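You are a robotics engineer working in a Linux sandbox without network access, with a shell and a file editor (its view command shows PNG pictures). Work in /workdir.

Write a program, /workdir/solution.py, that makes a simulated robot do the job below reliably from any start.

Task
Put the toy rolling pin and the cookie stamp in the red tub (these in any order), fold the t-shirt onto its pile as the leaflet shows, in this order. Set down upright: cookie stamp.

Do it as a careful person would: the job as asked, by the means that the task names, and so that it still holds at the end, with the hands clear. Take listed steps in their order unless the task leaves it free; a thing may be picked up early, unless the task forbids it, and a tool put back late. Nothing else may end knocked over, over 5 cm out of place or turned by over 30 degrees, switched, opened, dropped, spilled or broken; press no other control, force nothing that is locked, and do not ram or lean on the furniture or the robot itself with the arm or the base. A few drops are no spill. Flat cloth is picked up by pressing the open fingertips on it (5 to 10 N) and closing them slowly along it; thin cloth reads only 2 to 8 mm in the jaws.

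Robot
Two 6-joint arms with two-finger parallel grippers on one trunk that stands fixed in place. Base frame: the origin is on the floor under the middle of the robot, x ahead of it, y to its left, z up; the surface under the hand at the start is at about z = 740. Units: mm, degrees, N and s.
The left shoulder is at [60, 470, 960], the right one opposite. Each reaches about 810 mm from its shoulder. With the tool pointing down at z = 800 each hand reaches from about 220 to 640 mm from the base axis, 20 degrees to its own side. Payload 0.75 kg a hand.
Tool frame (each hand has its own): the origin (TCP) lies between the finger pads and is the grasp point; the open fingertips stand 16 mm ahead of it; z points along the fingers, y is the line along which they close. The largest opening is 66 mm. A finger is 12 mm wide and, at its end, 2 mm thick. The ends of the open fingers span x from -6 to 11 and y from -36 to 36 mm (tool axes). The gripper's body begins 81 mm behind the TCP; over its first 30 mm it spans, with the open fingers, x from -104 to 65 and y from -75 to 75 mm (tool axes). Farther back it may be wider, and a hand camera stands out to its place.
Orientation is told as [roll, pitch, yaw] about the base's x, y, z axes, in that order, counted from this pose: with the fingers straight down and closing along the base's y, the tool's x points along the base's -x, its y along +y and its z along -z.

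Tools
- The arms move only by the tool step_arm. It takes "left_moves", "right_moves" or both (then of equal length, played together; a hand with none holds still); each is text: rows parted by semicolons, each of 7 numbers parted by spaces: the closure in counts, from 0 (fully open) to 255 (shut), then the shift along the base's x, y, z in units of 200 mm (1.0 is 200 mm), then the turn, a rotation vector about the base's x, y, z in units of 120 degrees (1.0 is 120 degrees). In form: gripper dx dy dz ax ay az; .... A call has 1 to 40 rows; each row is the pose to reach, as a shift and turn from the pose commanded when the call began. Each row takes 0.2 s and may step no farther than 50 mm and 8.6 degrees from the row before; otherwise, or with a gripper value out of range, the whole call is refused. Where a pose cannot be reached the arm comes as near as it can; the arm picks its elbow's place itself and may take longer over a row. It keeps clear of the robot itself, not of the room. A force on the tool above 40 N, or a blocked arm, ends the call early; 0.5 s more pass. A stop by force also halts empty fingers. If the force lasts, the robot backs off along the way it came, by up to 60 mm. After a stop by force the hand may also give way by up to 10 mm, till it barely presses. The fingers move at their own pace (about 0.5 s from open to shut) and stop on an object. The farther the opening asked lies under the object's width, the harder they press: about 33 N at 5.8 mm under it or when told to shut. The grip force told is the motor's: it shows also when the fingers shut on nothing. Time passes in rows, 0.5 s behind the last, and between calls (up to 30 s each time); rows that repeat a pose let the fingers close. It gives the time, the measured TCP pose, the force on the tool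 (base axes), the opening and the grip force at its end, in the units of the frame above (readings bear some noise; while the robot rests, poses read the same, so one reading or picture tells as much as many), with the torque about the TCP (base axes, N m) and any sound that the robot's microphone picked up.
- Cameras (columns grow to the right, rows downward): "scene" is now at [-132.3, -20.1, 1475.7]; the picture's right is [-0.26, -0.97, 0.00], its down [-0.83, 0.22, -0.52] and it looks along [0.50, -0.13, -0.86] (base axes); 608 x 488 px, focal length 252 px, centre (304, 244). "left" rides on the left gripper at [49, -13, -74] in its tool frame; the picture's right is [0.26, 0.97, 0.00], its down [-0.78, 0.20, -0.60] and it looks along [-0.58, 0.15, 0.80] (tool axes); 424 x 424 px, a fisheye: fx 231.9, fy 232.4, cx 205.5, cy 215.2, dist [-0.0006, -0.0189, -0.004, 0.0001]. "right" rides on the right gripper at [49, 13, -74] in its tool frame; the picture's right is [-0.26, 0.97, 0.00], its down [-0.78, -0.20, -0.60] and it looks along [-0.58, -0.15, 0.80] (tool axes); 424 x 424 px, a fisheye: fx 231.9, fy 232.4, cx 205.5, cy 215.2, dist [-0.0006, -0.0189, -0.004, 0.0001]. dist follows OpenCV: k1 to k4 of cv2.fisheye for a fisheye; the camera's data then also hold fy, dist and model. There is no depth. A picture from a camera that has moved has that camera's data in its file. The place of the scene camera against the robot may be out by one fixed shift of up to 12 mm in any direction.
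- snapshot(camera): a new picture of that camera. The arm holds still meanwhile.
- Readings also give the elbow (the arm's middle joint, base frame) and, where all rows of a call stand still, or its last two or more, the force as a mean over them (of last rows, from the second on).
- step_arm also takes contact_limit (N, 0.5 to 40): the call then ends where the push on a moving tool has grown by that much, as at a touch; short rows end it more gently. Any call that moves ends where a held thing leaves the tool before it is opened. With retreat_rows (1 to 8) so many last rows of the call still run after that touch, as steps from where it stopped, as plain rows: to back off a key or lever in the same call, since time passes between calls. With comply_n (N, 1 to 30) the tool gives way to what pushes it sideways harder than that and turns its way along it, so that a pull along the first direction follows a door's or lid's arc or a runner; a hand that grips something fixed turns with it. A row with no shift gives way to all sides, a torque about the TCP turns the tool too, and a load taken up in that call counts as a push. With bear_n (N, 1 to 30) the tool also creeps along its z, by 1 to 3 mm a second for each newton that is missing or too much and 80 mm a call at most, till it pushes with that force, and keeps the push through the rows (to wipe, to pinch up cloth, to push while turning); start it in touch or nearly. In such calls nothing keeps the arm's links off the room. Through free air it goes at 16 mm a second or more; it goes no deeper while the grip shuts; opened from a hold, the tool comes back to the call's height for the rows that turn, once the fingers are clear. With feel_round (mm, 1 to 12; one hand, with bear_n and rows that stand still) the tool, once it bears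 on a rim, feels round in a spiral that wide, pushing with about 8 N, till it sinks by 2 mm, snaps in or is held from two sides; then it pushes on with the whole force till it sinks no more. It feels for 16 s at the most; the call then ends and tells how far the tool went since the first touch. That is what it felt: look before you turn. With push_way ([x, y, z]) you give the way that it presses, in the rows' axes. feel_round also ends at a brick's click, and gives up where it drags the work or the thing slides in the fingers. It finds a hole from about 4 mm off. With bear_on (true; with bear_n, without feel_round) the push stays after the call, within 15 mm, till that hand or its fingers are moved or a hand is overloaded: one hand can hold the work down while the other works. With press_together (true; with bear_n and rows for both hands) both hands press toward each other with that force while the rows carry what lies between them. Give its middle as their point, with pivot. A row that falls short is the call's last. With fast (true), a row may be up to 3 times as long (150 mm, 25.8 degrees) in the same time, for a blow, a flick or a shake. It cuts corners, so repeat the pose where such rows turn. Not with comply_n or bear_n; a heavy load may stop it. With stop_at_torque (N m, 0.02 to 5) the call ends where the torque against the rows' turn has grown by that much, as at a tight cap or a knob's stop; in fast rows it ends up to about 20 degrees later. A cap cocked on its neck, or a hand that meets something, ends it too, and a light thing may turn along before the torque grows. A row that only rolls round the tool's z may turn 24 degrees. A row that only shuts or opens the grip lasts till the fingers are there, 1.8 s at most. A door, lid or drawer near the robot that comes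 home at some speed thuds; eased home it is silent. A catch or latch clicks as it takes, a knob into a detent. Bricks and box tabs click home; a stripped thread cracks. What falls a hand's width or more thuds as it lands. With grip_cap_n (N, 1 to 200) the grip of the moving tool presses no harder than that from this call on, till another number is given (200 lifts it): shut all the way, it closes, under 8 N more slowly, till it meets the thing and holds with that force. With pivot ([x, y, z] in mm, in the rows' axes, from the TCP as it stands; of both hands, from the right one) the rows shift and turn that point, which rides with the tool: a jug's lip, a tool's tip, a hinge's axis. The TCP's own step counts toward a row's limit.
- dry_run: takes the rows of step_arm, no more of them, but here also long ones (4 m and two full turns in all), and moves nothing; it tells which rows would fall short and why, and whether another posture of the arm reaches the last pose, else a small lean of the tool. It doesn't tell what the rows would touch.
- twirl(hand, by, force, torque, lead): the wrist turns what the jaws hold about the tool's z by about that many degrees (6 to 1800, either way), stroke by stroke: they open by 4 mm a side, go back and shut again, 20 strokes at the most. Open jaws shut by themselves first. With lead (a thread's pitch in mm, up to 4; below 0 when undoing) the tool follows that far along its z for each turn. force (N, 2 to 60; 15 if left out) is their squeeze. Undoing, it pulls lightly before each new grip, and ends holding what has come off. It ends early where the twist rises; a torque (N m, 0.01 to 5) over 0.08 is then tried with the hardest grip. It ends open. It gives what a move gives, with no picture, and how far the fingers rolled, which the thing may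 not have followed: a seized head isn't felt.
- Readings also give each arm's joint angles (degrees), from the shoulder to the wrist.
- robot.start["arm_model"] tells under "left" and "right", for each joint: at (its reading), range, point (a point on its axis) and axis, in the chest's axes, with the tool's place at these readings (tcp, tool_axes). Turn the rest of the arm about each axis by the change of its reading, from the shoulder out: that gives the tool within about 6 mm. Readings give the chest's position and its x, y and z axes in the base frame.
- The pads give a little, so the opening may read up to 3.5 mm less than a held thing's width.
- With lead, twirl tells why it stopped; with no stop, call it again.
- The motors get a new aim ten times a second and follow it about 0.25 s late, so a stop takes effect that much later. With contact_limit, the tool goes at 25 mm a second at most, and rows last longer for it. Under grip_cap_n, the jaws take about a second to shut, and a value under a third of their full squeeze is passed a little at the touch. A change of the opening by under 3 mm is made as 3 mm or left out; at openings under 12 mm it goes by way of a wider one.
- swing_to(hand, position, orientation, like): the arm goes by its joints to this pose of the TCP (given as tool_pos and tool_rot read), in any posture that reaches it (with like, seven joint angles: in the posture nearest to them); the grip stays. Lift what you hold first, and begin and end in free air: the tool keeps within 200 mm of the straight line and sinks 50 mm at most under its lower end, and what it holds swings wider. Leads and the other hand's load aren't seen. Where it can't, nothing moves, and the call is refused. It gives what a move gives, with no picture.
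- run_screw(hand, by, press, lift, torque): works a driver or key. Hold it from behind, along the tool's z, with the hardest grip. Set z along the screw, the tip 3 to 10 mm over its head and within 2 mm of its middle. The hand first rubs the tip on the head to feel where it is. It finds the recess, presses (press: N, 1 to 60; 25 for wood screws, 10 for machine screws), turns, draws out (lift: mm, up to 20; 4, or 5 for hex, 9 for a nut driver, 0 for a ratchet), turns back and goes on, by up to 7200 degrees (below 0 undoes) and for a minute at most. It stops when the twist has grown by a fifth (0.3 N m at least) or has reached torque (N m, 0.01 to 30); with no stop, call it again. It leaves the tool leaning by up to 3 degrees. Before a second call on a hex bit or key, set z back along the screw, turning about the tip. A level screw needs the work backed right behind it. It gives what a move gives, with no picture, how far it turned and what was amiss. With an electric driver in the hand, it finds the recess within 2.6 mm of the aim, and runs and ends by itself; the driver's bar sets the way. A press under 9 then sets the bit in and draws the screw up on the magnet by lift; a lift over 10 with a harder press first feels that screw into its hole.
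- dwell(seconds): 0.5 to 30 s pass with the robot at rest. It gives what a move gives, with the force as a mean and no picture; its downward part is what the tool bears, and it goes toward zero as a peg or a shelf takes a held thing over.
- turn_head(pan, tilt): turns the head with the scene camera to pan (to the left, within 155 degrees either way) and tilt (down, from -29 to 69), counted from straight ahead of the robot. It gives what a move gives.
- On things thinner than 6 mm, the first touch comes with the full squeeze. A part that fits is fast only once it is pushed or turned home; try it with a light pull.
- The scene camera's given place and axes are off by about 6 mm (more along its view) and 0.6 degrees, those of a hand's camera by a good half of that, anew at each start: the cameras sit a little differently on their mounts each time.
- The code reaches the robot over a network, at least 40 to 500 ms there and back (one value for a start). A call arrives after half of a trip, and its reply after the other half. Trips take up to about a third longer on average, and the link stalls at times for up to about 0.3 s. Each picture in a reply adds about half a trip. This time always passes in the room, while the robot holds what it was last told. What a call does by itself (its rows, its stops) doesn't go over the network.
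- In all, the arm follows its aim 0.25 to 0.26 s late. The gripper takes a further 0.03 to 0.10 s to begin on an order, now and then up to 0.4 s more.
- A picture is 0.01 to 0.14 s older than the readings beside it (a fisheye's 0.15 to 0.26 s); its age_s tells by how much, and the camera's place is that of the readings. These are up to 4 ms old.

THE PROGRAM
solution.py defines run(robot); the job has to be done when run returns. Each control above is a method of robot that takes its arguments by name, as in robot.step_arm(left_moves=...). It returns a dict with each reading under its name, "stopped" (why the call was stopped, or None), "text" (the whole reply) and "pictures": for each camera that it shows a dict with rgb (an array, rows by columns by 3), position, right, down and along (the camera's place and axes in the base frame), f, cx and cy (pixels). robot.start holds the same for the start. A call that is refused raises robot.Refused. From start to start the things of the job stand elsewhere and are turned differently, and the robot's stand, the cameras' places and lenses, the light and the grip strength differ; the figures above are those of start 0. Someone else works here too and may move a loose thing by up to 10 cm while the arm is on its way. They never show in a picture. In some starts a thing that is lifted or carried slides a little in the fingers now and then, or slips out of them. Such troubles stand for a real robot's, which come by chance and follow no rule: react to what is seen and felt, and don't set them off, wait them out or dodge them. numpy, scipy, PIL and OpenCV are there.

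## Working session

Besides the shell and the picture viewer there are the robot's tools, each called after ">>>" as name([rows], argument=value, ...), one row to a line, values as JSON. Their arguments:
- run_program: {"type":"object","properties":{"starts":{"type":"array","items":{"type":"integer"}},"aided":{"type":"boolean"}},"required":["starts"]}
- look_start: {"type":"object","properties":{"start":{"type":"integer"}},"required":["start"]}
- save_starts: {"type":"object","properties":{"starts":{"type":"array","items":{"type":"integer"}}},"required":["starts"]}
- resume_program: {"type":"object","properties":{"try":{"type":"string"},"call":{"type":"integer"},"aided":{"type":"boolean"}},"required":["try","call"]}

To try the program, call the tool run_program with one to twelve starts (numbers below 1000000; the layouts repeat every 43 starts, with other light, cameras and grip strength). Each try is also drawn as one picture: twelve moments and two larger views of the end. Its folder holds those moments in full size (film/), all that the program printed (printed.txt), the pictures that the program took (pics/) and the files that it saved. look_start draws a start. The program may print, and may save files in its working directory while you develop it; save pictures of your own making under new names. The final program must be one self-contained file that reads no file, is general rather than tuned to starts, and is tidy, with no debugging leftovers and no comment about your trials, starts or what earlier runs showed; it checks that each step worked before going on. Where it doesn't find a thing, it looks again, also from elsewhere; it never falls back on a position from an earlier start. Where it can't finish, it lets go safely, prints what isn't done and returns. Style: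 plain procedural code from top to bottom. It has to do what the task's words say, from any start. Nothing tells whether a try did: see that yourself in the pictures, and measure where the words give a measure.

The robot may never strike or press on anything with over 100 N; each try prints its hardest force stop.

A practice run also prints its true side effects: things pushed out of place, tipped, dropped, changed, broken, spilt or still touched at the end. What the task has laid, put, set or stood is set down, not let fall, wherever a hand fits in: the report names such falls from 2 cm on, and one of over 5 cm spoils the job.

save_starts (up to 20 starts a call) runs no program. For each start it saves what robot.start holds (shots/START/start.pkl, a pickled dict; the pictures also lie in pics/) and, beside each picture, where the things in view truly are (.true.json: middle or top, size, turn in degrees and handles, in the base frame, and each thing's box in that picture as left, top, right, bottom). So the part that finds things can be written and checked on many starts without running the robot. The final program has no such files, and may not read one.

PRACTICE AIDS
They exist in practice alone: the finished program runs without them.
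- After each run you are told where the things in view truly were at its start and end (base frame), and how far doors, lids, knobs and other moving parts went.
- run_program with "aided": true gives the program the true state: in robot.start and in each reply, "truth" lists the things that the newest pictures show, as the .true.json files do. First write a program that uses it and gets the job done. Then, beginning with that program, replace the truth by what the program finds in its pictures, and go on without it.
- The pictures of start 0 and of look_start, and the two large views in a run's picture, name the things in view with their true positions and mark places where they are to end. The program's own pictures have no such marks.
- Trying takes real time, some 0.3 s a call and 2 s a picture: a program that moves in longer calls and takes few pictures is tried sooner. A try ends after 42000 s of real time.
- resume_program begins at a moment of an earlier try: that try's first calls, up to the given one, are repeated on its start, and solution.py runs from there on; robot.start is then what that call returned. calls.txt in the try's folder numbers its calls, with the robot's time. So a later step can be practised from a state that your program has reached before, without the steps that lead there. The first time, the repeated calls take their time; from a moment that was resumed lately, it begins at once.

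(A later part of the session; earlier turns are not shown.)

View /workdir/v/a.png

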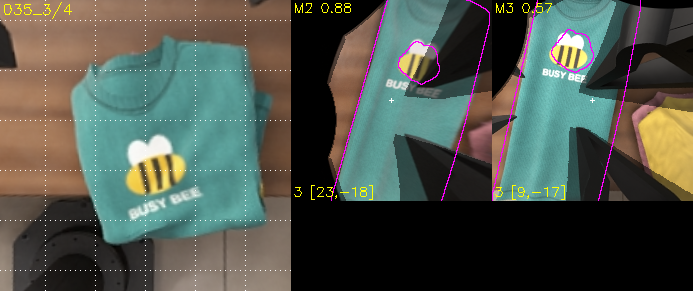

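```bash
cd /workdir && wc -l src/*.py && cat src/a_base.py src/b_vision.py
```

```text
  254 src/a_base.py
  135 src/b_vision.py
  144 src/c_toys.py
  294 src/d_shirt.py
   11 src/e_run.py
  113 src/z_dev.py
  951 total
"""Put the rolling pin and the cookie stamp in the red tub, then fold the t-shirt onto its pile.

Lengths are in mm, angles in degrees, forces in N, all in the robot's base frame.
"""
from types import SimpleNamespace

import cv2
import numpy as np
from scipy.spatial.transform import Rotation

HANDS = ("left", "right")
SHOULDER = {"left": np.array([60.0, 470, 960]), "right": np.array([60.0, -470, 960])}
PARKED = {"left": (300, 440, 980), "right": (300, -620, 980)}
UPPER_ARM, FOREARM, WRIST_TO_TCP, TCP_TO_TIPS = 306, 300, 200, 16
FINGERS_DOWN = np.diag([-1.0, 1, -1])
UP = np.array([0, 0, 1.0])
OPEN = 66

TABLE = 740
CLOTH = TABLE + 2
PILE_TOP = TABLE + 41
TUB_FLOOR = TABLE + 4
TUB_RIM = TABLE + 45

state = SimpleNamespace()


class Trouble(Exception):
    """A step did not work and cannot be put right."""


# ---------------------------------------------------------------- geometry

def unit(angle):
    return np.array([np.cos(np.radians(angle)), np.sin(np.radians(angle)), 0])


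def heading(vector):
    return np.degrees(np.arctan2(vector[1], vector[0]))


def span(vector):
    """Length of the level part of a vector."""
    return np.hypot(vector[0], vector[1])


def wrap(angle, period=360):
    return (angle + period / 2) % period - period / 2


def at(point, z):
    return np.array([point[0], point[1], z], float)


def turn(rotation_vector):
    return Rotation.from_rotvec(rotation_vector, degrees=True).as_matrix()


def turn_between(first, second):
    return Rotation.from_matrix(second @ first.T).as_rotvec(degrees=True)


def bearing(hand, point):
    return heading(point[:3] - SHOULDER[hand])


def reach(hand, point):
    return span(point[:3] - SHOULDER[hand])


# ---------------------------------------------------------------- arms
# A pose is [x, y, z, yaw, lean x, lean y, opening]: where the fingertips are, how the hand is
# turned about the vertical, which way and how far the fingers point out of it, and the jaws' gap.

def way(point=None, yaw=None, lean=None, opening=None):
    """A waypoint; what is left out stays as it was."""
    pose = np.full(7, np.nan)
    if point is not None:
        pose[:3] = point
    if yaw is not None:
        pose[3] = yaw
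    if lean is not None:
        pose[4:6] = np.broadcast_to(lean, 3)[:2]
    if opening is not None:
        pose[6] = opening
    return pose


def tool_frame(pose):
    axes = turn([pose[5], -pose[4], 0]) @ turn(pose[3] * UP) @ FINGERS_DOWN
    return pose[:3] - TCP_TO_TIPS * axes[:, 2], axes


def read_pose(hand):
    axes = Rotation.from_euler("xyz", state.reply[hand + "_tool_rot"], degrees=True).as_matrix() @ FINGERS_DOWN
    fingers = axes[:, 2]
    lean = np.degrees(np.arccos(np.clip(-fingers[2], -1, 1))) * unit(heading(fingers))
    level = turn([lean[1], -lean[0], 0]).T @ axes @ FINGERS_DOWN
    tips = state.reply[hand + "_tool_pos"] + TCP_TO_TIPS * fingers
    outward = bearing(hand, tips)
    return way(tips, outward + wrap(heading(level[:, 0]) - outward), lean, gap(hand))


def gap(hand):
    return state.reply[hand + "_gripper_width"]


def here(hand):
    """Where the fingertips were last sent."""
    return state.pose[hand][:3].copy()


def slack(hand, pose):
    """How far inside its reach the wrist is at this pose."""
    tilt = np.radians(span(pose[4:6]))
    fingers = np.sin(tilt) * unit(heading(pose[4:6])) - np.cos(tilt) * UP
    wrist = pose[:3] - (WRIST_TO_TCP + TCP_TO_TIPS) * fingers - SHOULDER[hand]
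    stretched = 593 - np.linalg.norm(wrist)
    lowered = 298 - np.hypot(max(span(wrist) - 301, 0), wrist[2] - 54)
    return min(stretched, lowered) if wrist[2] < 92 else stretched


def lean_to_reach(hand, pose):
    """The further outward lean that brings a pose within reach, or nearest to it."""
    outward = unit(bearing(hand, pose))[:2]
    limit = np.clip(55 + 0.4 * (pose[2] - TABLE - 20), 55, 84)
    best, most = 0, -np.inf
    for extra in range(88):
        leaning = pose.copy()
        leaning[4:6] += extra * outward
        if most >= 0 or span(leaning[4:6]) > limit:
            break
        room = slack(hand, leaning)
        if room > most:
            best, most = extra, room
    return best


def arm_angles(hand, pose):
    """Swing, upper arm elevation and elbow bend at this pose, and the wrist's level reach."""
    tcp, axes = tool_frame(pose)
    wrist = tcp - WRIST_TO_TCP * axes[:, 2] - SHOULDER[hand]
    out, length = span(wrist), min(np.linalg.norm(wrist), UPPER_ARM + FOREARM - 0.1)
    upper = np.arctan2(wrist[2], out) + np.arccos((UPPER_ARM**2 + length**2 - FOREARM**2) / (2 * UPPER_ARM * length))
    fore = np.arctan2(wrist[2] - UPPER_ARM * np.sin(upper), out - UPPER_ARM * np.cos(upper))
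    return np.array([heading(wrist), np.degrees(upper), np.degrees(upper - fore)]), out


def aim(hand, pose, drag):
    """The tool frame to ask for so that the soft joints settle at this pose.

    drag tells for each big joint, from -1 to 1, which way it last moved against its friction.
    """
    tcp, axes = tool_frame(pose)
    (swing, upper, _), out = arm_angles(hand, pose)
    load = out / 500
    lead = np.array([0, 1.5 * load, -0.35]) + drag * np.array([0.15, 0.55 + 0.65 * load, 0.45])
    shoulder, hinge = SHOULDER[hand], unit(swing - 90)
    elbow = shoulder + UPPER_ARM * (np.cos(np.radians(upper)) * unit(swing) + np.sin(np.radians(upper)) * UP)
    for pivot, rotation in ((elbow, -lead[2] * hinge), (shoulder, lead[1] * hinge), (shoulder, lead[0] * UP)):
        tcp, axes = pivot + turn(rotation) @ (tcp - pivot), turn(rotation) @ axes
    return tcp, axes


def resync(hand):
    """Take the hand's reading as its pose, as after a stop."""
    state.pose[hand][:6] = read_pose(hand)[:6]
    state.sent[hand] = aim(hand, state.pose[hand], state.drag[hand] / 2)


def row_text(frames):
    """step_arm rows that lead from the first (tcp, axes, opening) through the others."""
    start, start_axes, _ = frames[0]
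    rows = []
    for tcp, axes, opening in frames[1:]:
        numbers = np.r_[(tcp - start) / 200, turn_between(start_axes, axes) / 120]
        rows.append(" ".join([str(round(255 * (1 - opening / OPEN)))] + [f"{n:.5f}" for n in numbers]))
    return ";".join(rows)


def play(poses, touching, pressing):
    """Send one list of poses a hand, in step; false if the arms were stopped on the way."""
    frames = {hand: [(*state.sent[hand], 0)] for hand in poses}
    for together in zip(*poses.values()):
        steps = {}
        for hand, pose in zip(poses, together):
            if not pressing:
                moved = arm_angles(hand, pose)[0] - arm_angles(hand, state.pose[hand])[0]
                state.drag[hand] = np.clip(state.drag[hand] + moved / 0.3, -1, 1)
            state.pose[hand] = pose.copy()
            tcp, axes = aim(hand, pose, state.drag[hand])
            steps[hand] = tcp - frames[hand][-1][0], turn_between(frames[hand][-1][1], axes)
        parts = 1 + int(max(max(np.linalg.norm(d) / 49.5, np.linalg.norm(r) / 8.5) for d, r in steps.values()))
        for hand, (shift, rotation) in steps.items():
            for _ in range(parts):
                tcp, axes, _ = frames[hand][-1]
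                frames[hand].append((tcp + shift / parts, turn(rotation / parts) @ axes, state.pose[hand][6]))
    for first in range(0, len(next(iter(frames.values()))) - 1, 40):
        moves = {hand + "_moves": row_text(frames[hand][first:first + 41]) for hand in poses}
        state.reply = state.robot.step_arm(**moves)
        if state.reply["stopped"] or "out of reach" in state.reply["text"]:
            for hand in poses:
                resync(hand)
            return False
    for hand in poses:
        tcp, axes, _ = frames[hand][-1]
        state.sent[hand] = tcp + (0 if touching or pressing else read_pose(hand)[:3] - here(hand)), axes
    return True


def move(ways, step=40, touching=False, pressing=False):
    """Lead the hands through their waypoints together, leaning outward where reach calls for it.

    In free air the error that is left is made up for in the next move; touching and pressing
    moves keep theirs, since it is what pushes.
    """
    legs, fine = len(next(iter(ways.values()))), 12
    ticks = np.arange(legs * fine + 1)
    tracks, cost = {}, np.full(legs * fine, 1e-6)
    for hand, waypoints in ways.items():
        keys = [state.pose[hand]]
        for waypoint in waypoints:
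            keys.append(np.where(np.isnan(waypoint), keys[-1], waypoint))
        track = np.stack([np.interp(ticks, ticks[::fine], column) for column in np.transpose(keys)], 1)
        needed = np.array([0] + [lean_to_reach(hand, pose) for pose in track[1:]], float)
        gone = np.r_[0, np.cumsum(np.linalg.norm(np.diff(track[:, :3], axis=0), axis=1))]
        eased = np.max(needed - 0.3 * np.abs(gone[:, None] - gone), 1)
        eased = np.minimum(eased, np.minimum(0.6 * gone, needed[-1] + 0.6 * (gone[-1] - gone)))
        for pose, extra in zip(track, np.maximum(needed, eased)):
            pose[4:6] += extra * unit(bearing(hand, pose))[:2]
        frames = [tool_frame(pose) for pose in track]
        for i, ((tcp, axes), (next_tcp, next_axes)) in enumerate(zip(frames, frames[1:])):
            cost[i] = max(cost[i], np.linalg.norm(next_tcp - tcp) / step, np.linalg.norm(turn_between(axes, next_axes)) / 8)
        tracks[hand] = track
    stops = []
    for leg in range(legs):
        spent = np.r_[0, np.cumsum(cost[leg * fine:(leg + 1) * fine])]
        rows = max(1, int(np.ceil(spent[-1] - 0.02)))
        stops += list(leg * fine + np.interp(np.arange(1, rows + 1) / rows * spent[-1], spent, ticks[:fine + 1]))
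    poses = {hand: np.stack([np.interp(stops, ticks, column) for column in track.T], 1) for hand, track in tracks.items()}
    return play(poses, touching, pressing)


def go(hand, point=None, yaw=None, lean=None, opening=None, **how):
    return move({hand: [way(point, yaw, lean, opening)]}, **how)


def park(*hands):
    """Raise the hands and take them out of the head camera's view of the table."""
    away = [hand for hand in hands if np.linalg.norm(here(hand) - PARKED[hand]) > 1]
    if away:
        move({hand: [way(at(here(hand), max(here(hand)[2], TABLE + 130))), way(PARKED[hand], 0, 0)] for hand in away}, step=48)


# ---------------------------------------------------------------- seeing
# A shape is a list of point sets about a thing's own origin: convex solids, or a flat outline and its holes.

def lathe(*rings):
    """Convex solid about the z axis through these (radius, z) rings."""
    return np.array([radius * unit(angle) + z * UP for radius, z in rings for angle in range(0, 360, 20)])


def rounded_box(length, width, radius, z):
    corners = [np.sign(unit(angle)) * (length / 2 - radius, width / 2 - radius, 0) + radius * unit(angle)
               for angle in np.arange(7.5, 360, 15)]
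    return np.array(corners) + z * UP


def mirrored(*half):
    """Flat outline that is symmetric about its x axis."""
    return [np.array([(x, y, 0) for x, y in half] + [(x, -y, 0) for x, y in half[::-1]], float)]


ONTO_SIDE = turn([0, 90, 0]).T
TUB = [np.vstack([rounded_box(210, 115, 20, 0), rounded_box(196, 101, 16, TABLE - TUB_RIM)])]
PIN = [lathe((16, -47), (16, 47)) @ ONTO_SIDE, lathe((8, -80), (8, 80)) @ ONTO_SIDE]
STAMP = [lathe((25, -31), (25, -22), (17, -4)), lathe((8, -4), (8, 10)), lathe((8, 8), (13.5, 14), (13.5, 24), (8, 31))]
SHIRT = mirrored((0, 150), (240, 150), (222, 187), (307, 230), (400, 52), (385, 0))
PILE = mirrored((-98, 20), (-93, 72), (-78, 87), (64, 88), (78, 74), (84, 58), (94, 50))
# Cross-sections of a finger in the tool's frame, a little too large: z, least x, most x, thickness.
FINGER = ((20, -9, 13, 5), (0, -13, 17, 12), (-20, -17, 21, 22), (-40, -22, 28, 38), (-55, -28, 34, 52), (-70, -34, 38, 58))


def channels(camera):
    return cv2.split(cv2.GaussianBlur(camera["rgb"].astype(np.float32), (0, 0), 0.6))


def redness(camera):
    red, green, blue = channels(camera)
    return np.clip(red - 2 * green + blue, 25, 80)


def paleness(camera):
    """High on the toys' light wood."""
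    red, green, blue = channels(camera)
    return np.clip(green - blue - 0.35 * np.abs(red - green) + 0.1 * green, 0, 80)


def yellowness(camera):
    red, green, blue = channels(camera)
    return np.clip((np.minimum(red, green) - blue - 0.5 * np.abs(red - green)) / (green + 20), 0.15, 0.35)


def tealness(camera):
    """1 on the shirt, -1 on the table and about 0 on the grey robot."""
    red, green, _ = channels(camera)
    return np.clip(10 * (green - red) / (green + red + 20), -1, 1)


def pixels(camera, points):
    offset = points - camera["position"]
    x, y, depth = offset @ camera["right"], offset @ camera["down"], offset @ camera["along"]
    off_axis = np.hypot(x, y) + 1e-9
    angle = np.arctan2(off_axis, depth)
    if camera.get("model") == "fisheye":
        bent = angle * (1 + sum(k * angle ** (2 * i + 2) for i, k in enumerate(camera["dist"])))
    else:
        bent = np.tan(np.minimum(angle, 1.3))
    scale = np.where(angle < 1.3, bent, 10) / off_axis
    return camera["cx"] + camera["f"] * scale * x, camera["cy"] + camera.get("fy", camera["f"]) * scale * y


def look(name):
    """A new picture; its "clear" mask leaves out the hand's own fingers and the lens's dark rim."""
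    camera = dict(state.robot.snapshot(camera=name)["pictures"][name])
    hidden = np.zeros(camera["rgb"].shape[:2], np.uint8)
    if name in HANDS:
        tcp, axes = tool_frame(read_pose(name))
        for side in -1, 1:
            sections = [[(x, side * (gap(name) / 2 + y), z) for x in (back, front) for y in (-3, thick)]
                        for z, back, front, thick in FINGER]
            for section, following in zip(sections, sections[1:]):
                corners = np.stack(pixels(camera, tcp + np.array(section + following) @ axes.T), 1)
                cv2.fillConvexPoly(hidden, cv2.convexHull(corners.astype(np.int32)), 1)
        hidden |= cv2.dilate((cv2.blur(camera["rgb"].max(2), (5, 5)) < 14).astype(np.uint8), np.ones((15, 15)))
    camera["clear"] = np.pad(1.0 - hidden[3:-3, 3:-3], 3).astype(np.float32)
    return camera


def plan_view(camera, image, centre, half, grain):
    """The image laid onto the level plane through centre; rows run along x, columns along y."""
    offsets = np.arange(-half, half + 1) * grain
    x, y = np.meshgrid(offsets, offsets, indexing="ij")
    column, row = pixels(camera, centre + np.stack([x, y, 0 * x], -1))
    return cv2.remap(image, column.astype(np.float32), row.astype(np.float32), cv2.INTER_LINEAR)


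def silhouette(camera, shape, place, yaw, half, grain):
    """The shape as this camera sees it, in the plan view through its place."""
    eye, mask = np.asarray(camera["position"]), np.zeros((2 * half + 1, 2 * half + 1), np.uint8)
    for part in shape:
        points = place + part @ turn(yaw * UP).T
        points = eye + (points - eye) * (place[2] - eye[2]) / (points[:, 2:] - eye[2])
        corners = np.round(8 * ((points - place)[:, 1::-1] / grain + half)).astype(np.int32)
        solid = np.ptp(part[:, 2]) > 1
        cv2.fillPoly(mask, [cv2.convexHull(corners) if solid else corners], int(solid or part is shape[0]), shift=3)
    return mask.astype(np.float32)


def match(camera, image, shape, place, yaw, shift, twist, radius, blur=4):
    """Find the shape's outline among the image's edges, within shift and twist of a guess.

    Only what is in clear view within radius of the shape's origin counts. Gives the place, the
    yaw and how well the image agrees there, from -1 to 1.
    """
    coarse = np.clip(radius / 40, 2, 6)
    for grain, yaw_step in ((coarse, 2 * np.degrees(coarse / radius)), (coarse / 2.5, 0.4 * np.degrees(coarse / radius))):
        half, room = int(radius / grain), int(np.ceil(shift / grain))
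        view = plan_view(camera, image, place, half + room, grain)
        clear = cv2.erode(plan_view(camera, camera["clear"], place, half + room, grain), np.ones((3, 3))) > 0.99
        edges = np.dstack(np.gradient(view)) * clear[..., None]
        disc = np.hypot(*np.mgrid[-half:half + 1, -half:half + 1]) <= half
        closeness = 1 - 0.08 * (np.hypot(*np.mgrid[-room:room + 1, -room:room + 1]) * grain / max(shift, 30)) ** 2
        turns, best = int(twist / yaw_step + 0.5), -np.inf
        for angle in yaw + yaw_step * np.arange(-turns, turns + 1):
            soft = cv2.GaussianBlur(silhouette(camera, shape, place, angle, half, grain), (0, 0), max(blur / grain, 1))
            score = cv2.matchTemplate(edges, np.dstack(np.gradient(soft)) * disc[..., None], cv2.TM_CCORR) * closeness
            if score.max() > best:
                best, found = score.max(), (np.unravel_index(score.argmax(), score.shape), angle, soft)
        (row, column), yaw, soft = found
        place = place + grain * np.array([row - room, column - room, 0])
        shift, twist = 3 * grain, min(twist, yaw_step)
    window = np.s_[row:row + 2 * half + 1, column:column + 2 * half + 1]
    band = (np.abs(soft - 0.5) < 0.49) & disc
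    seen, wanted = view[window][band & clear[window]], soft[band & clear[window]]
    fit = np.corrcoef(seen, wanted)[0, 1] if seen.size > 0.2 * band.sum() and seen.std() > 1e-4 else 0
    return SimpleNamespace(place=place, yaw=yaw, fit=fit)
```

```bash
cd /workdir && cat src/d_shirt.py
```

```text
# ---------------------------------------------------------------- cloth

P = dict(s=22, hv=74, sh=(357, 76), sy=22, inset=42, taut=5, fast=45, drop=16, mid=10, back=82, far=0, leans=(25, 20), leans2=(25, 20))


def trace_shirt(camera, z):
    """The outline of the largest teal patch on the table, and those of the print in it."""
    middle, half, grain = at((450, -200), z), 400, 1.5
    patch = (plan_view(camera, tealness(camera), middle, half, grain) > 0.5).astype(np.uint8)
    contours, family = cv2.findContours(patch, cv2.RETR_CCOMP, cv2.CHAIN_APPROX_NONE)
    if not contours:
        return None
    areas = [cv2.contourArea(contour) * grain**2 for contour in contours]
    largest = np.argmax(areas)
    chosen = [largest] + [i for i, parent in enumerate(family[0, :, 3]) if parent == largest and areas[i] > 300]
    outlines = [middle + state.bias + grain * np.c_[contours[i][:, 0, ::-1] - half, np.zeros(len(contours[i]))] for i in chosen]
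    return SimpleNamespace(outlines=outlines, points=outlines[0], fit=areas[largest] / 25000)


def shirt_outlines(z):
    return search("t-shirt", lambda camera: trace_shirt(camera, z)).outlines


def farthest(points, direction):
    height = points @ direction / np.linalg.norm(direction)
    return points[height > height.max() - 1.5].mean(0)


def edge(points, along, outward, start, end):
    """Middle and heading of the outline's outward side between two shares of its length."""
    length, out = points @ along, points @ outward
    share = (length - length.min()) / np.ptp(length)
    stretch = (share > start) & (share < end)
    side = stretch & (out > (out[stretch].min() + out[stretch].max()) / 2)
    slope = np.polyfit(length[side], out[side], 1)[0]
    return points[side].mean(0), heading(along + slope * outward)


def flat_shirt(camera, origin, guess, yaw, shift, twist, radius):
    """Where the spread shirt's point origin lies, and which way its collar points."""
    shape = [SHIRT[0] - at(origin, 0)]
    found = match(camera, tealness(camera), shape, at(guess - state.bias, CLOTH + 1), yaw, shift, twist, radius)
    found.place = at(found.place + state.bias, CLOTH)
    found.outlines = [found.place + shape[0] @ turn(found.yaw * UP).T]
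    found.point = lambda u, v: found.place + (u - origin[0]) * unit(found.yaw) + (v - origin[1]) * unit(found.yaw + 90)
    return found


def find_flat_shirt():
    return search("t-shirt", lambda camera: flat_shirt(camera, (200, 0), at((500, -150), 0), 0, 250, 45, 300))


def outward_side(hand, point, yaw):
    """Of the two level directions square to the jaws' travel, the one away from the shoulder."""
    outward = bearing(hand, point)
    return unit(outward + wrap(yaw - outward, 180))


def grip_pose(hand, point, yaw, opening, most_lean):
    """A pose with both fingertips flat on the cloth, turned from yaw only as far as reach needs."""
    to_outward = wrap(bearing(hand, point) - yaw, 180)
    for share in np.linspace(0, 1, 21):
        angle = yaw + share * to_outward
        for lean in range(0, (most_lean if share < 1 else 44) + 1, 2):
            pose = way(at(point, TABLE - 10), angle, lean * outward_side(hand, point, angle), opening)
            if slack(hand, pose) >= 0:
                break
        if slack(hand, pose) >= 0:
            break
    pose[2] = point[2] + 8 * np.sin(np.radians(lean))
    return pose


def hover(grips, outlines):
    """Bring the fingers just over their places and correct these by the cloth's outline seen from there."""
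    move({hand: [pose + np.r_[height * UP, 0, 0, 0, 0] for height in (80, 28 + span(pose[4:6]))]
          for hand, pose in grips.items()}, step=45)
    shifts = []
    for hand, pose in grips.items():
        camera, point = look(hand), at(pose, max(outlines[0][0, 2], CLOTH + 3))
        shape = [(outline - point) * (1, 1, 0) for outline in outlines]
        shape[0] = np.vstack([shape[0], shape[0] + (CLOTH + 3 - point[2]) * UP]) if point[2] > CLOTH + 5 else shape[0]
        seen = match(camera, tealness(camera), shape, point, 0, 30, 8, 95 if len(shape) == 1 else 135, blur=5)
        if seen.fit > GOOD_FIT:
            pose[:3] += seen.place - point
            shifts.append(seen.place - point)
    if shifts:
        state.bias += 0.6 * np.mean(shifts, 0)


def press(grips, force):
    """Lower the fingers onto the cloth; gives the points to aim at so that they press with that force."""
    move({hand: [way(pose[:3] + 14 * UP), way(pose[:3] - 5 * UP)] for hand, pose in grips.items()}, step=10, touching=True)
    return {hand: here(hand) - UP * np.clip((force - state.reply[hand + "_wrist_force"][2]) / 0.7, -3, 12) for hand in grips}


def pinch(grips, thickness=2.7):
    """Pinch the cloth through all its plies."""
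    open_grips = dict(grips)
    for attempt in range(3):
        low = press(open_grips, 8 + 3 * attempt)
        closing = ((0, 1), (1.2, 0.75), (0, 0.5), (1.2, 0.25), (0, 0), (-1.2, 0), (-2.4, 0), (-3.6, 0))
        if not move({hand: [way(low[hand] - deeper * UP, opening=share * pose[6]) for deeper, share in closing]
                     for hand, pose in open_grips.items()}, step=12, pressing=True):
            move({hand: [way(opening=0), way(), way()] for hand in open_grips}, pressing=True)
        open_grips = {hand: pose for hand, pose in open_grips.items() if gap(hand) < (thickness if attempt < 1 else 1.4)}
        if not open_grips:
            return
        move({hand: [way(opening=pose[6]), way(), way(pose[:3] + 20 * UP)] for hand, pose in open_grips.items()}, step=20)
    raise Trouble("the t-shirt could not be pinched")


def carry(ways, step):
    move(ways, step)
    if state.reply["stopped"] or min(gap(hand) for hand in ways) < 1:
        raise Trouble("the t-shirt did not stay in the fingers")


def let_go(away, opening=26):
    """Open the jaws and draw the fingers out of the cloth, each hand toward its own side."""
    ways = {}
    for hand, side in away.items():
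        point = here(hand)
        inward = np.clip(0.15 * (reach(hand, point) - 400), -20, 40) * unit(bearing(hand, point) + 180)
        ways[hand] = [way(opening=opening), way(point + 0.5 * UP), way(point + 12 * side + 12 * UP),
                      way(point + 20 * side + 48 * UP), way(point + 20 * side + inward + 115 * UP)]
    move(ways, step=25, touching=True)


def slide_within_reach(shirt):
    """Slide the spread shirt leftward under the fingertips if the left hand could not hold its hem well."""
    fold = shirt.point(22, P["hv"])
    shift = np.array([-np.clip(fold[0] - 292, 0, 31), -68 - fold[1], 0])
    if shift[1] < 15:
        return shirt
    spot = shirt.point(36, 122)
    grips = {"left": grip_pose("left", spot, bearing("left", spot), 40, 42)}
    hover(grips, shirt.outlines)
    low, pose = press(grips, 7)["left"], grips["left"]
    move({"left": [way(low), way(low - 4 * UP + 1.1 * shift, pose[3] - 0.12 * shift[1], 0.6 * at(pose[4:6], 0))]}, step=14, pressing=True)
    return find_flat_shirt()


def fold_sides_in(shirt, front, tub):
    """Lift the shirt by one fold line and lay it down to and fro, so that both sides turn to its back."""
    grips = {"left": grip_pose("left", shirt.point(20, P["hv"]), shirt.yaw, 40, 25)}
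    hover(grips, shirt.outlines)
    pinch(grips)
    hem, shoulder = at(grips["left"], CLOTH), shirt.point(*P["sh"])
    pull = np.clip(1.4 * (reach("right", shoulder) - 650), 0, max(hem[0] - 280, 0)) * unit(heading(hem - shoulder))
    clear = 25 * unit(bearing("left", hem + pull))
    carry({"left": [way(hem + pull + 14 * UP, lean=clear)]}, step=20)
    shirt = flat_shirt(look("scene"), (337, -60), shirt.point(337, -60) + pull, shirt.yaw, 50, 20, 200)
    grips["right"] = grip_pose("right", shirt.point(*P["sh"]), shirt.yaw + P["sy"], 40, 36)
    hover({"right": grips["right"]}, shirt.outlines)
    pinch({"right": grips["right"]})

    hem, shoulder = read_pose("left")[:3], grips["right"][:3]
    half, first_yaw = span(shoulder - hem) / 2 + 1, heading(shoulder - hem)
    start, aside = (hem + shoulder) / 2, unit(first_yaw - 90)
    end = at((max(front - 20, 310) + half, min(tub.place[1] - 110, 5)), CLOTH)
    last_yaw = next((yaw for yaw in range(0, -20, -1) if reach("right", end + half * unit(yaw)) < 735), -20)
    left = unit(last_yaw + 90)

    def line(middle, yaw, height, left_lean):
        centre, turned = at(middle, CLOTH + height), yaw - first_yaw
        return (way(centre - half * unit(yaw), grips["left"][3] + turned, left_lean),
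                way(centre + half * unit(yaw), grips["right"][3] + turned, 0))

    lift = [line(start + out * aside, first_yaw, height, clear) for out, height in ((0, 40), (30, 160), (40, 270))]
    lay = [line(end - out * left, last_yaw, height, 25 * unit(-70)) for out, height in
           ((25 - P["s"], 335), (40 - P["s"], 300), (210 - P["s"], 140), (160 - P["s"], 115), (105 - 0.6 * P["s"], 75), (50 - 0.3 * P["s"], 40), (0, 18))]
    for lines in lift + lay[:1], lay[1:]:
        carry(dict(zip(HANDS, zip(*lines))), step=26)
    let_go({hand: left for hand in HANDS})


def measure_folded(z):
    """Axis, width and ends of the folded shirt, whose top is at about that height."""
    outlines = shirt_outlines(z)
    outline = outlines[0]
    (left, left_yaw), (right, right_yaw) = (edge(outline, unit(0), unit(side), 0.2, 0.8) for side in (90, -90))
    yaw, middle = (left_yaw + right_yaw) / 2, at((left + right) / 2, CLOTH + 2)
    along = (outline - middle) @ unit(yaw)
    note("folded", yaw, (left - right) @ unit(yaw + 90), np.ptp(along), middle, len(outlines))
    return SimpleNamespace(outlines=outlines, yaw=yaw, width=(left - right) @ unit(yaw + 90), length=np.ptp(along),
                           near=middle + along.min() * unit(yaw), far=middle + along.max() * unit(yaw))


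def across(centre, yaw, half, leans, opening=None):
    """Poses for both hands on a line across the shirt, leaning toward each other."""
    return [way(centre + side * half * unit(yaw + 90) + 8 * np.sin(np.radians(lean)) * UP, yaw - 90, -side * lean * unit(yaw + 90), opening)
            for side, lean in zip((1, -1), leans)]


def laying_lines(pile, half):
    """The hands' way down onto the pile, kept within the left hand's reach, and how far that bends it."""
    lines, bent = [], 0
    for out, height in (185 + P["far"], 205), (180 + P["far"], 180), (110, 125), (45, 65), (0, P["drop"]):
        centre = at(pile.place + (out - P["back"]) * unit(pile.yaw), PILE_TOP + 2 + height)
        left = centre + half * unit(pile.yaw + 90)
        short = max(reach("left", left) - min(752 + 0.25 * height, 785), 0)
        lines.append(across(centre - short * unit(bearing("left", left)), pile.yaw, half, P["leans2"]))
        bent = max(bent, short)
    return lines, bent


def fold_onto_pile(strip, pile):
    """Lift the strip by its middle and lay it on the pile, so that the hem comes to lie under the collar.

    The fingers hold the turned-in sides near their inner edges, or these would swing out as they hang.
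    """
    along = unit(strip.yaw)
    middle = (strip.near + strip.far) / 2 + P["mid"] * along
    grips = dict(zip(HANDS, across(middle, strip.yaw, max(strip.width / 2 - P["inset"], 35), P["leans"], 44)))
    hover(grips, strip.outlines)
    pinch(grips, thickness=5)
    middle, half = (grips["left"] + grips["right"])[:3] / 2, span(grips["left"] - grips["right"]) / 2 + P["taut"]
    lift = [across(at(middle + out * along, CLOTH + height), strip.yaw, half, leans)
            for out, height, leans in ((0, 40, P["leans"]), (10, 140, P["leans2"]), (-15, 240, P["leans2"]))]
    carry(dict(zip(HANDS, zip(*lift + laying_lines(pile, half)[0]))), step=P["fast"])
    let_go({hand: -unit(pile.yaw) for hand in HANDS}, opening=30)


# ---------------------------------------------------------------- the pile
# The left hand cannot reach the pile's place, so the pile is pushed to the shirt and afterwards back.

def find_pile(guess=(420, -520), shift=260):
    pile = search("pile", lambda camera: match(camera, yellowness(camera), PILE, at(guess, PILE_TOP - 13), 0, shift, 50, 150))
    pile.place, pile.yaw = pile.place + state.bias, pile.yaw - 2.5
    return pile


def push_pile(pile, goal, facing, most, clearance, lean):
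    """Push the pile with the open fingertips at most so far along a smooth curve to the goal.

    facing is the way of the push, counted from the collar's. Gives the place that the pile should then have.
    """
    normal, twist, chord = pile.yaw + facing, goal.yaw - pile.yaw, goal.place - pile.place
    off = wrap(heading(chord) - normal - twist / 2)
    skew, length = np.clip(off, -8, 8), span(chord)
    shares, pace = np.linspace(0, min(most / length, 1), 5) , min(most, length) / 4
    bow = (off - skew) * np.clip(length / 50 - 1, 0, 1)
    bends = np.clip(np.diff(twist * shares + 6 * bow * shares * (1 - shares)), -0.4 * pace, 0.4 * pace)
    offset = np.clip(220 * bends.mean() / pace + 3 * skew, -52, 52)
    place = at(pile.place, TABLE + 9)

    def fingers(back, height=0):
        point = place - (89 + back) * unit(normal) + offset * unit(normal - 90) + height * UP
        return way(point, normal - 180 if facing == 180 else normal, lean * unit(normal), OPEN)

    move({"right": [fingers(clearance, height) for height in (130, 45)]}, step=48)
    ways = [fingers(clearance), fingers(0)]
    for bend in bends:
        place, normal = place + pace * unit(normal + 1.7 * skew + bend / 2), normal + bend
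        ways.append(fingers(0))
    note("push", facing, "to", place, normal - facing, "off", offset, skew)
    move({"right": ways + [fingers(clearance), fingers(clearance + 8, 110)]}, step=15, touching=True)
    return place


def fetch_pile(pile, strip):
    """Bring the pile beside the strip, turned so that both hands reach all over it."""
    beside = strip.outlines[0][np.abs(strip.outlines[0][:, 0] - 405) < 50]
    goal = SimpleNamespace(place=at((376, beside[:, 1].min() - 112), pile.place[2]), yaw=17)
    for _ in range(10):
        note("fetch", pile.place, pile.yaw, goal.place, laying_lines(pile, 42)[1])
        remaining = goal.place[1] - pile.place[1]
        if remaining > 8:
            guess = push_pile(pile, goal, 90, min(0.65 * remaining, 110) if remaining > 60 else remaining - 2, 15, 15)
        elif laying_lines(pile, 42)[1] > 12 and pile.place[0] > goal.place[0] + 8:
            guess = push_pile(pile, goal, 180, pile.place[0] - goal.place[0], 35, 10)
        else:
            break
        pile = find_pile(guess, 100)
    if laying_lines(pile, 42)[1] > 30:
        raise Trouble("the pile could not be brought within reach of both hands")
    return pile


def return_pile(pile, home):
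    """Push the pile back to its place, following it by the outline of the shirt on top."""
    top = PILE_TOP + 14
    shape = [(shirt_outlines(top)[0] - pile.place) * (1, 1, 0) @ turn(pile.yaw * UP)]
    for _ in range(9):
        remaining = (home.place - pile.place) @ unit(pile.yaw - 90)
        note("return", pile.place, pile.yaw, home.place, home.yaw)
        if remaining < 8:
            break
        guess = push_pile(pile, home, -90, min(0.65 * remaining, 110) if remaining > 60 else remaining - 2, 38, 30)
        pile = search("pile", lambda camera: match(camera, tealness(camera), shape, at(guess - state.bias, top), pile.yaw, 90, 50, 150))
        pile.place = pile.place + state.bias
    if span(home.place - pile.place) > 40 or abs(home.yaw - pile.yaw) > 22:
        raise Trouble("the pile is not back in its place")
```

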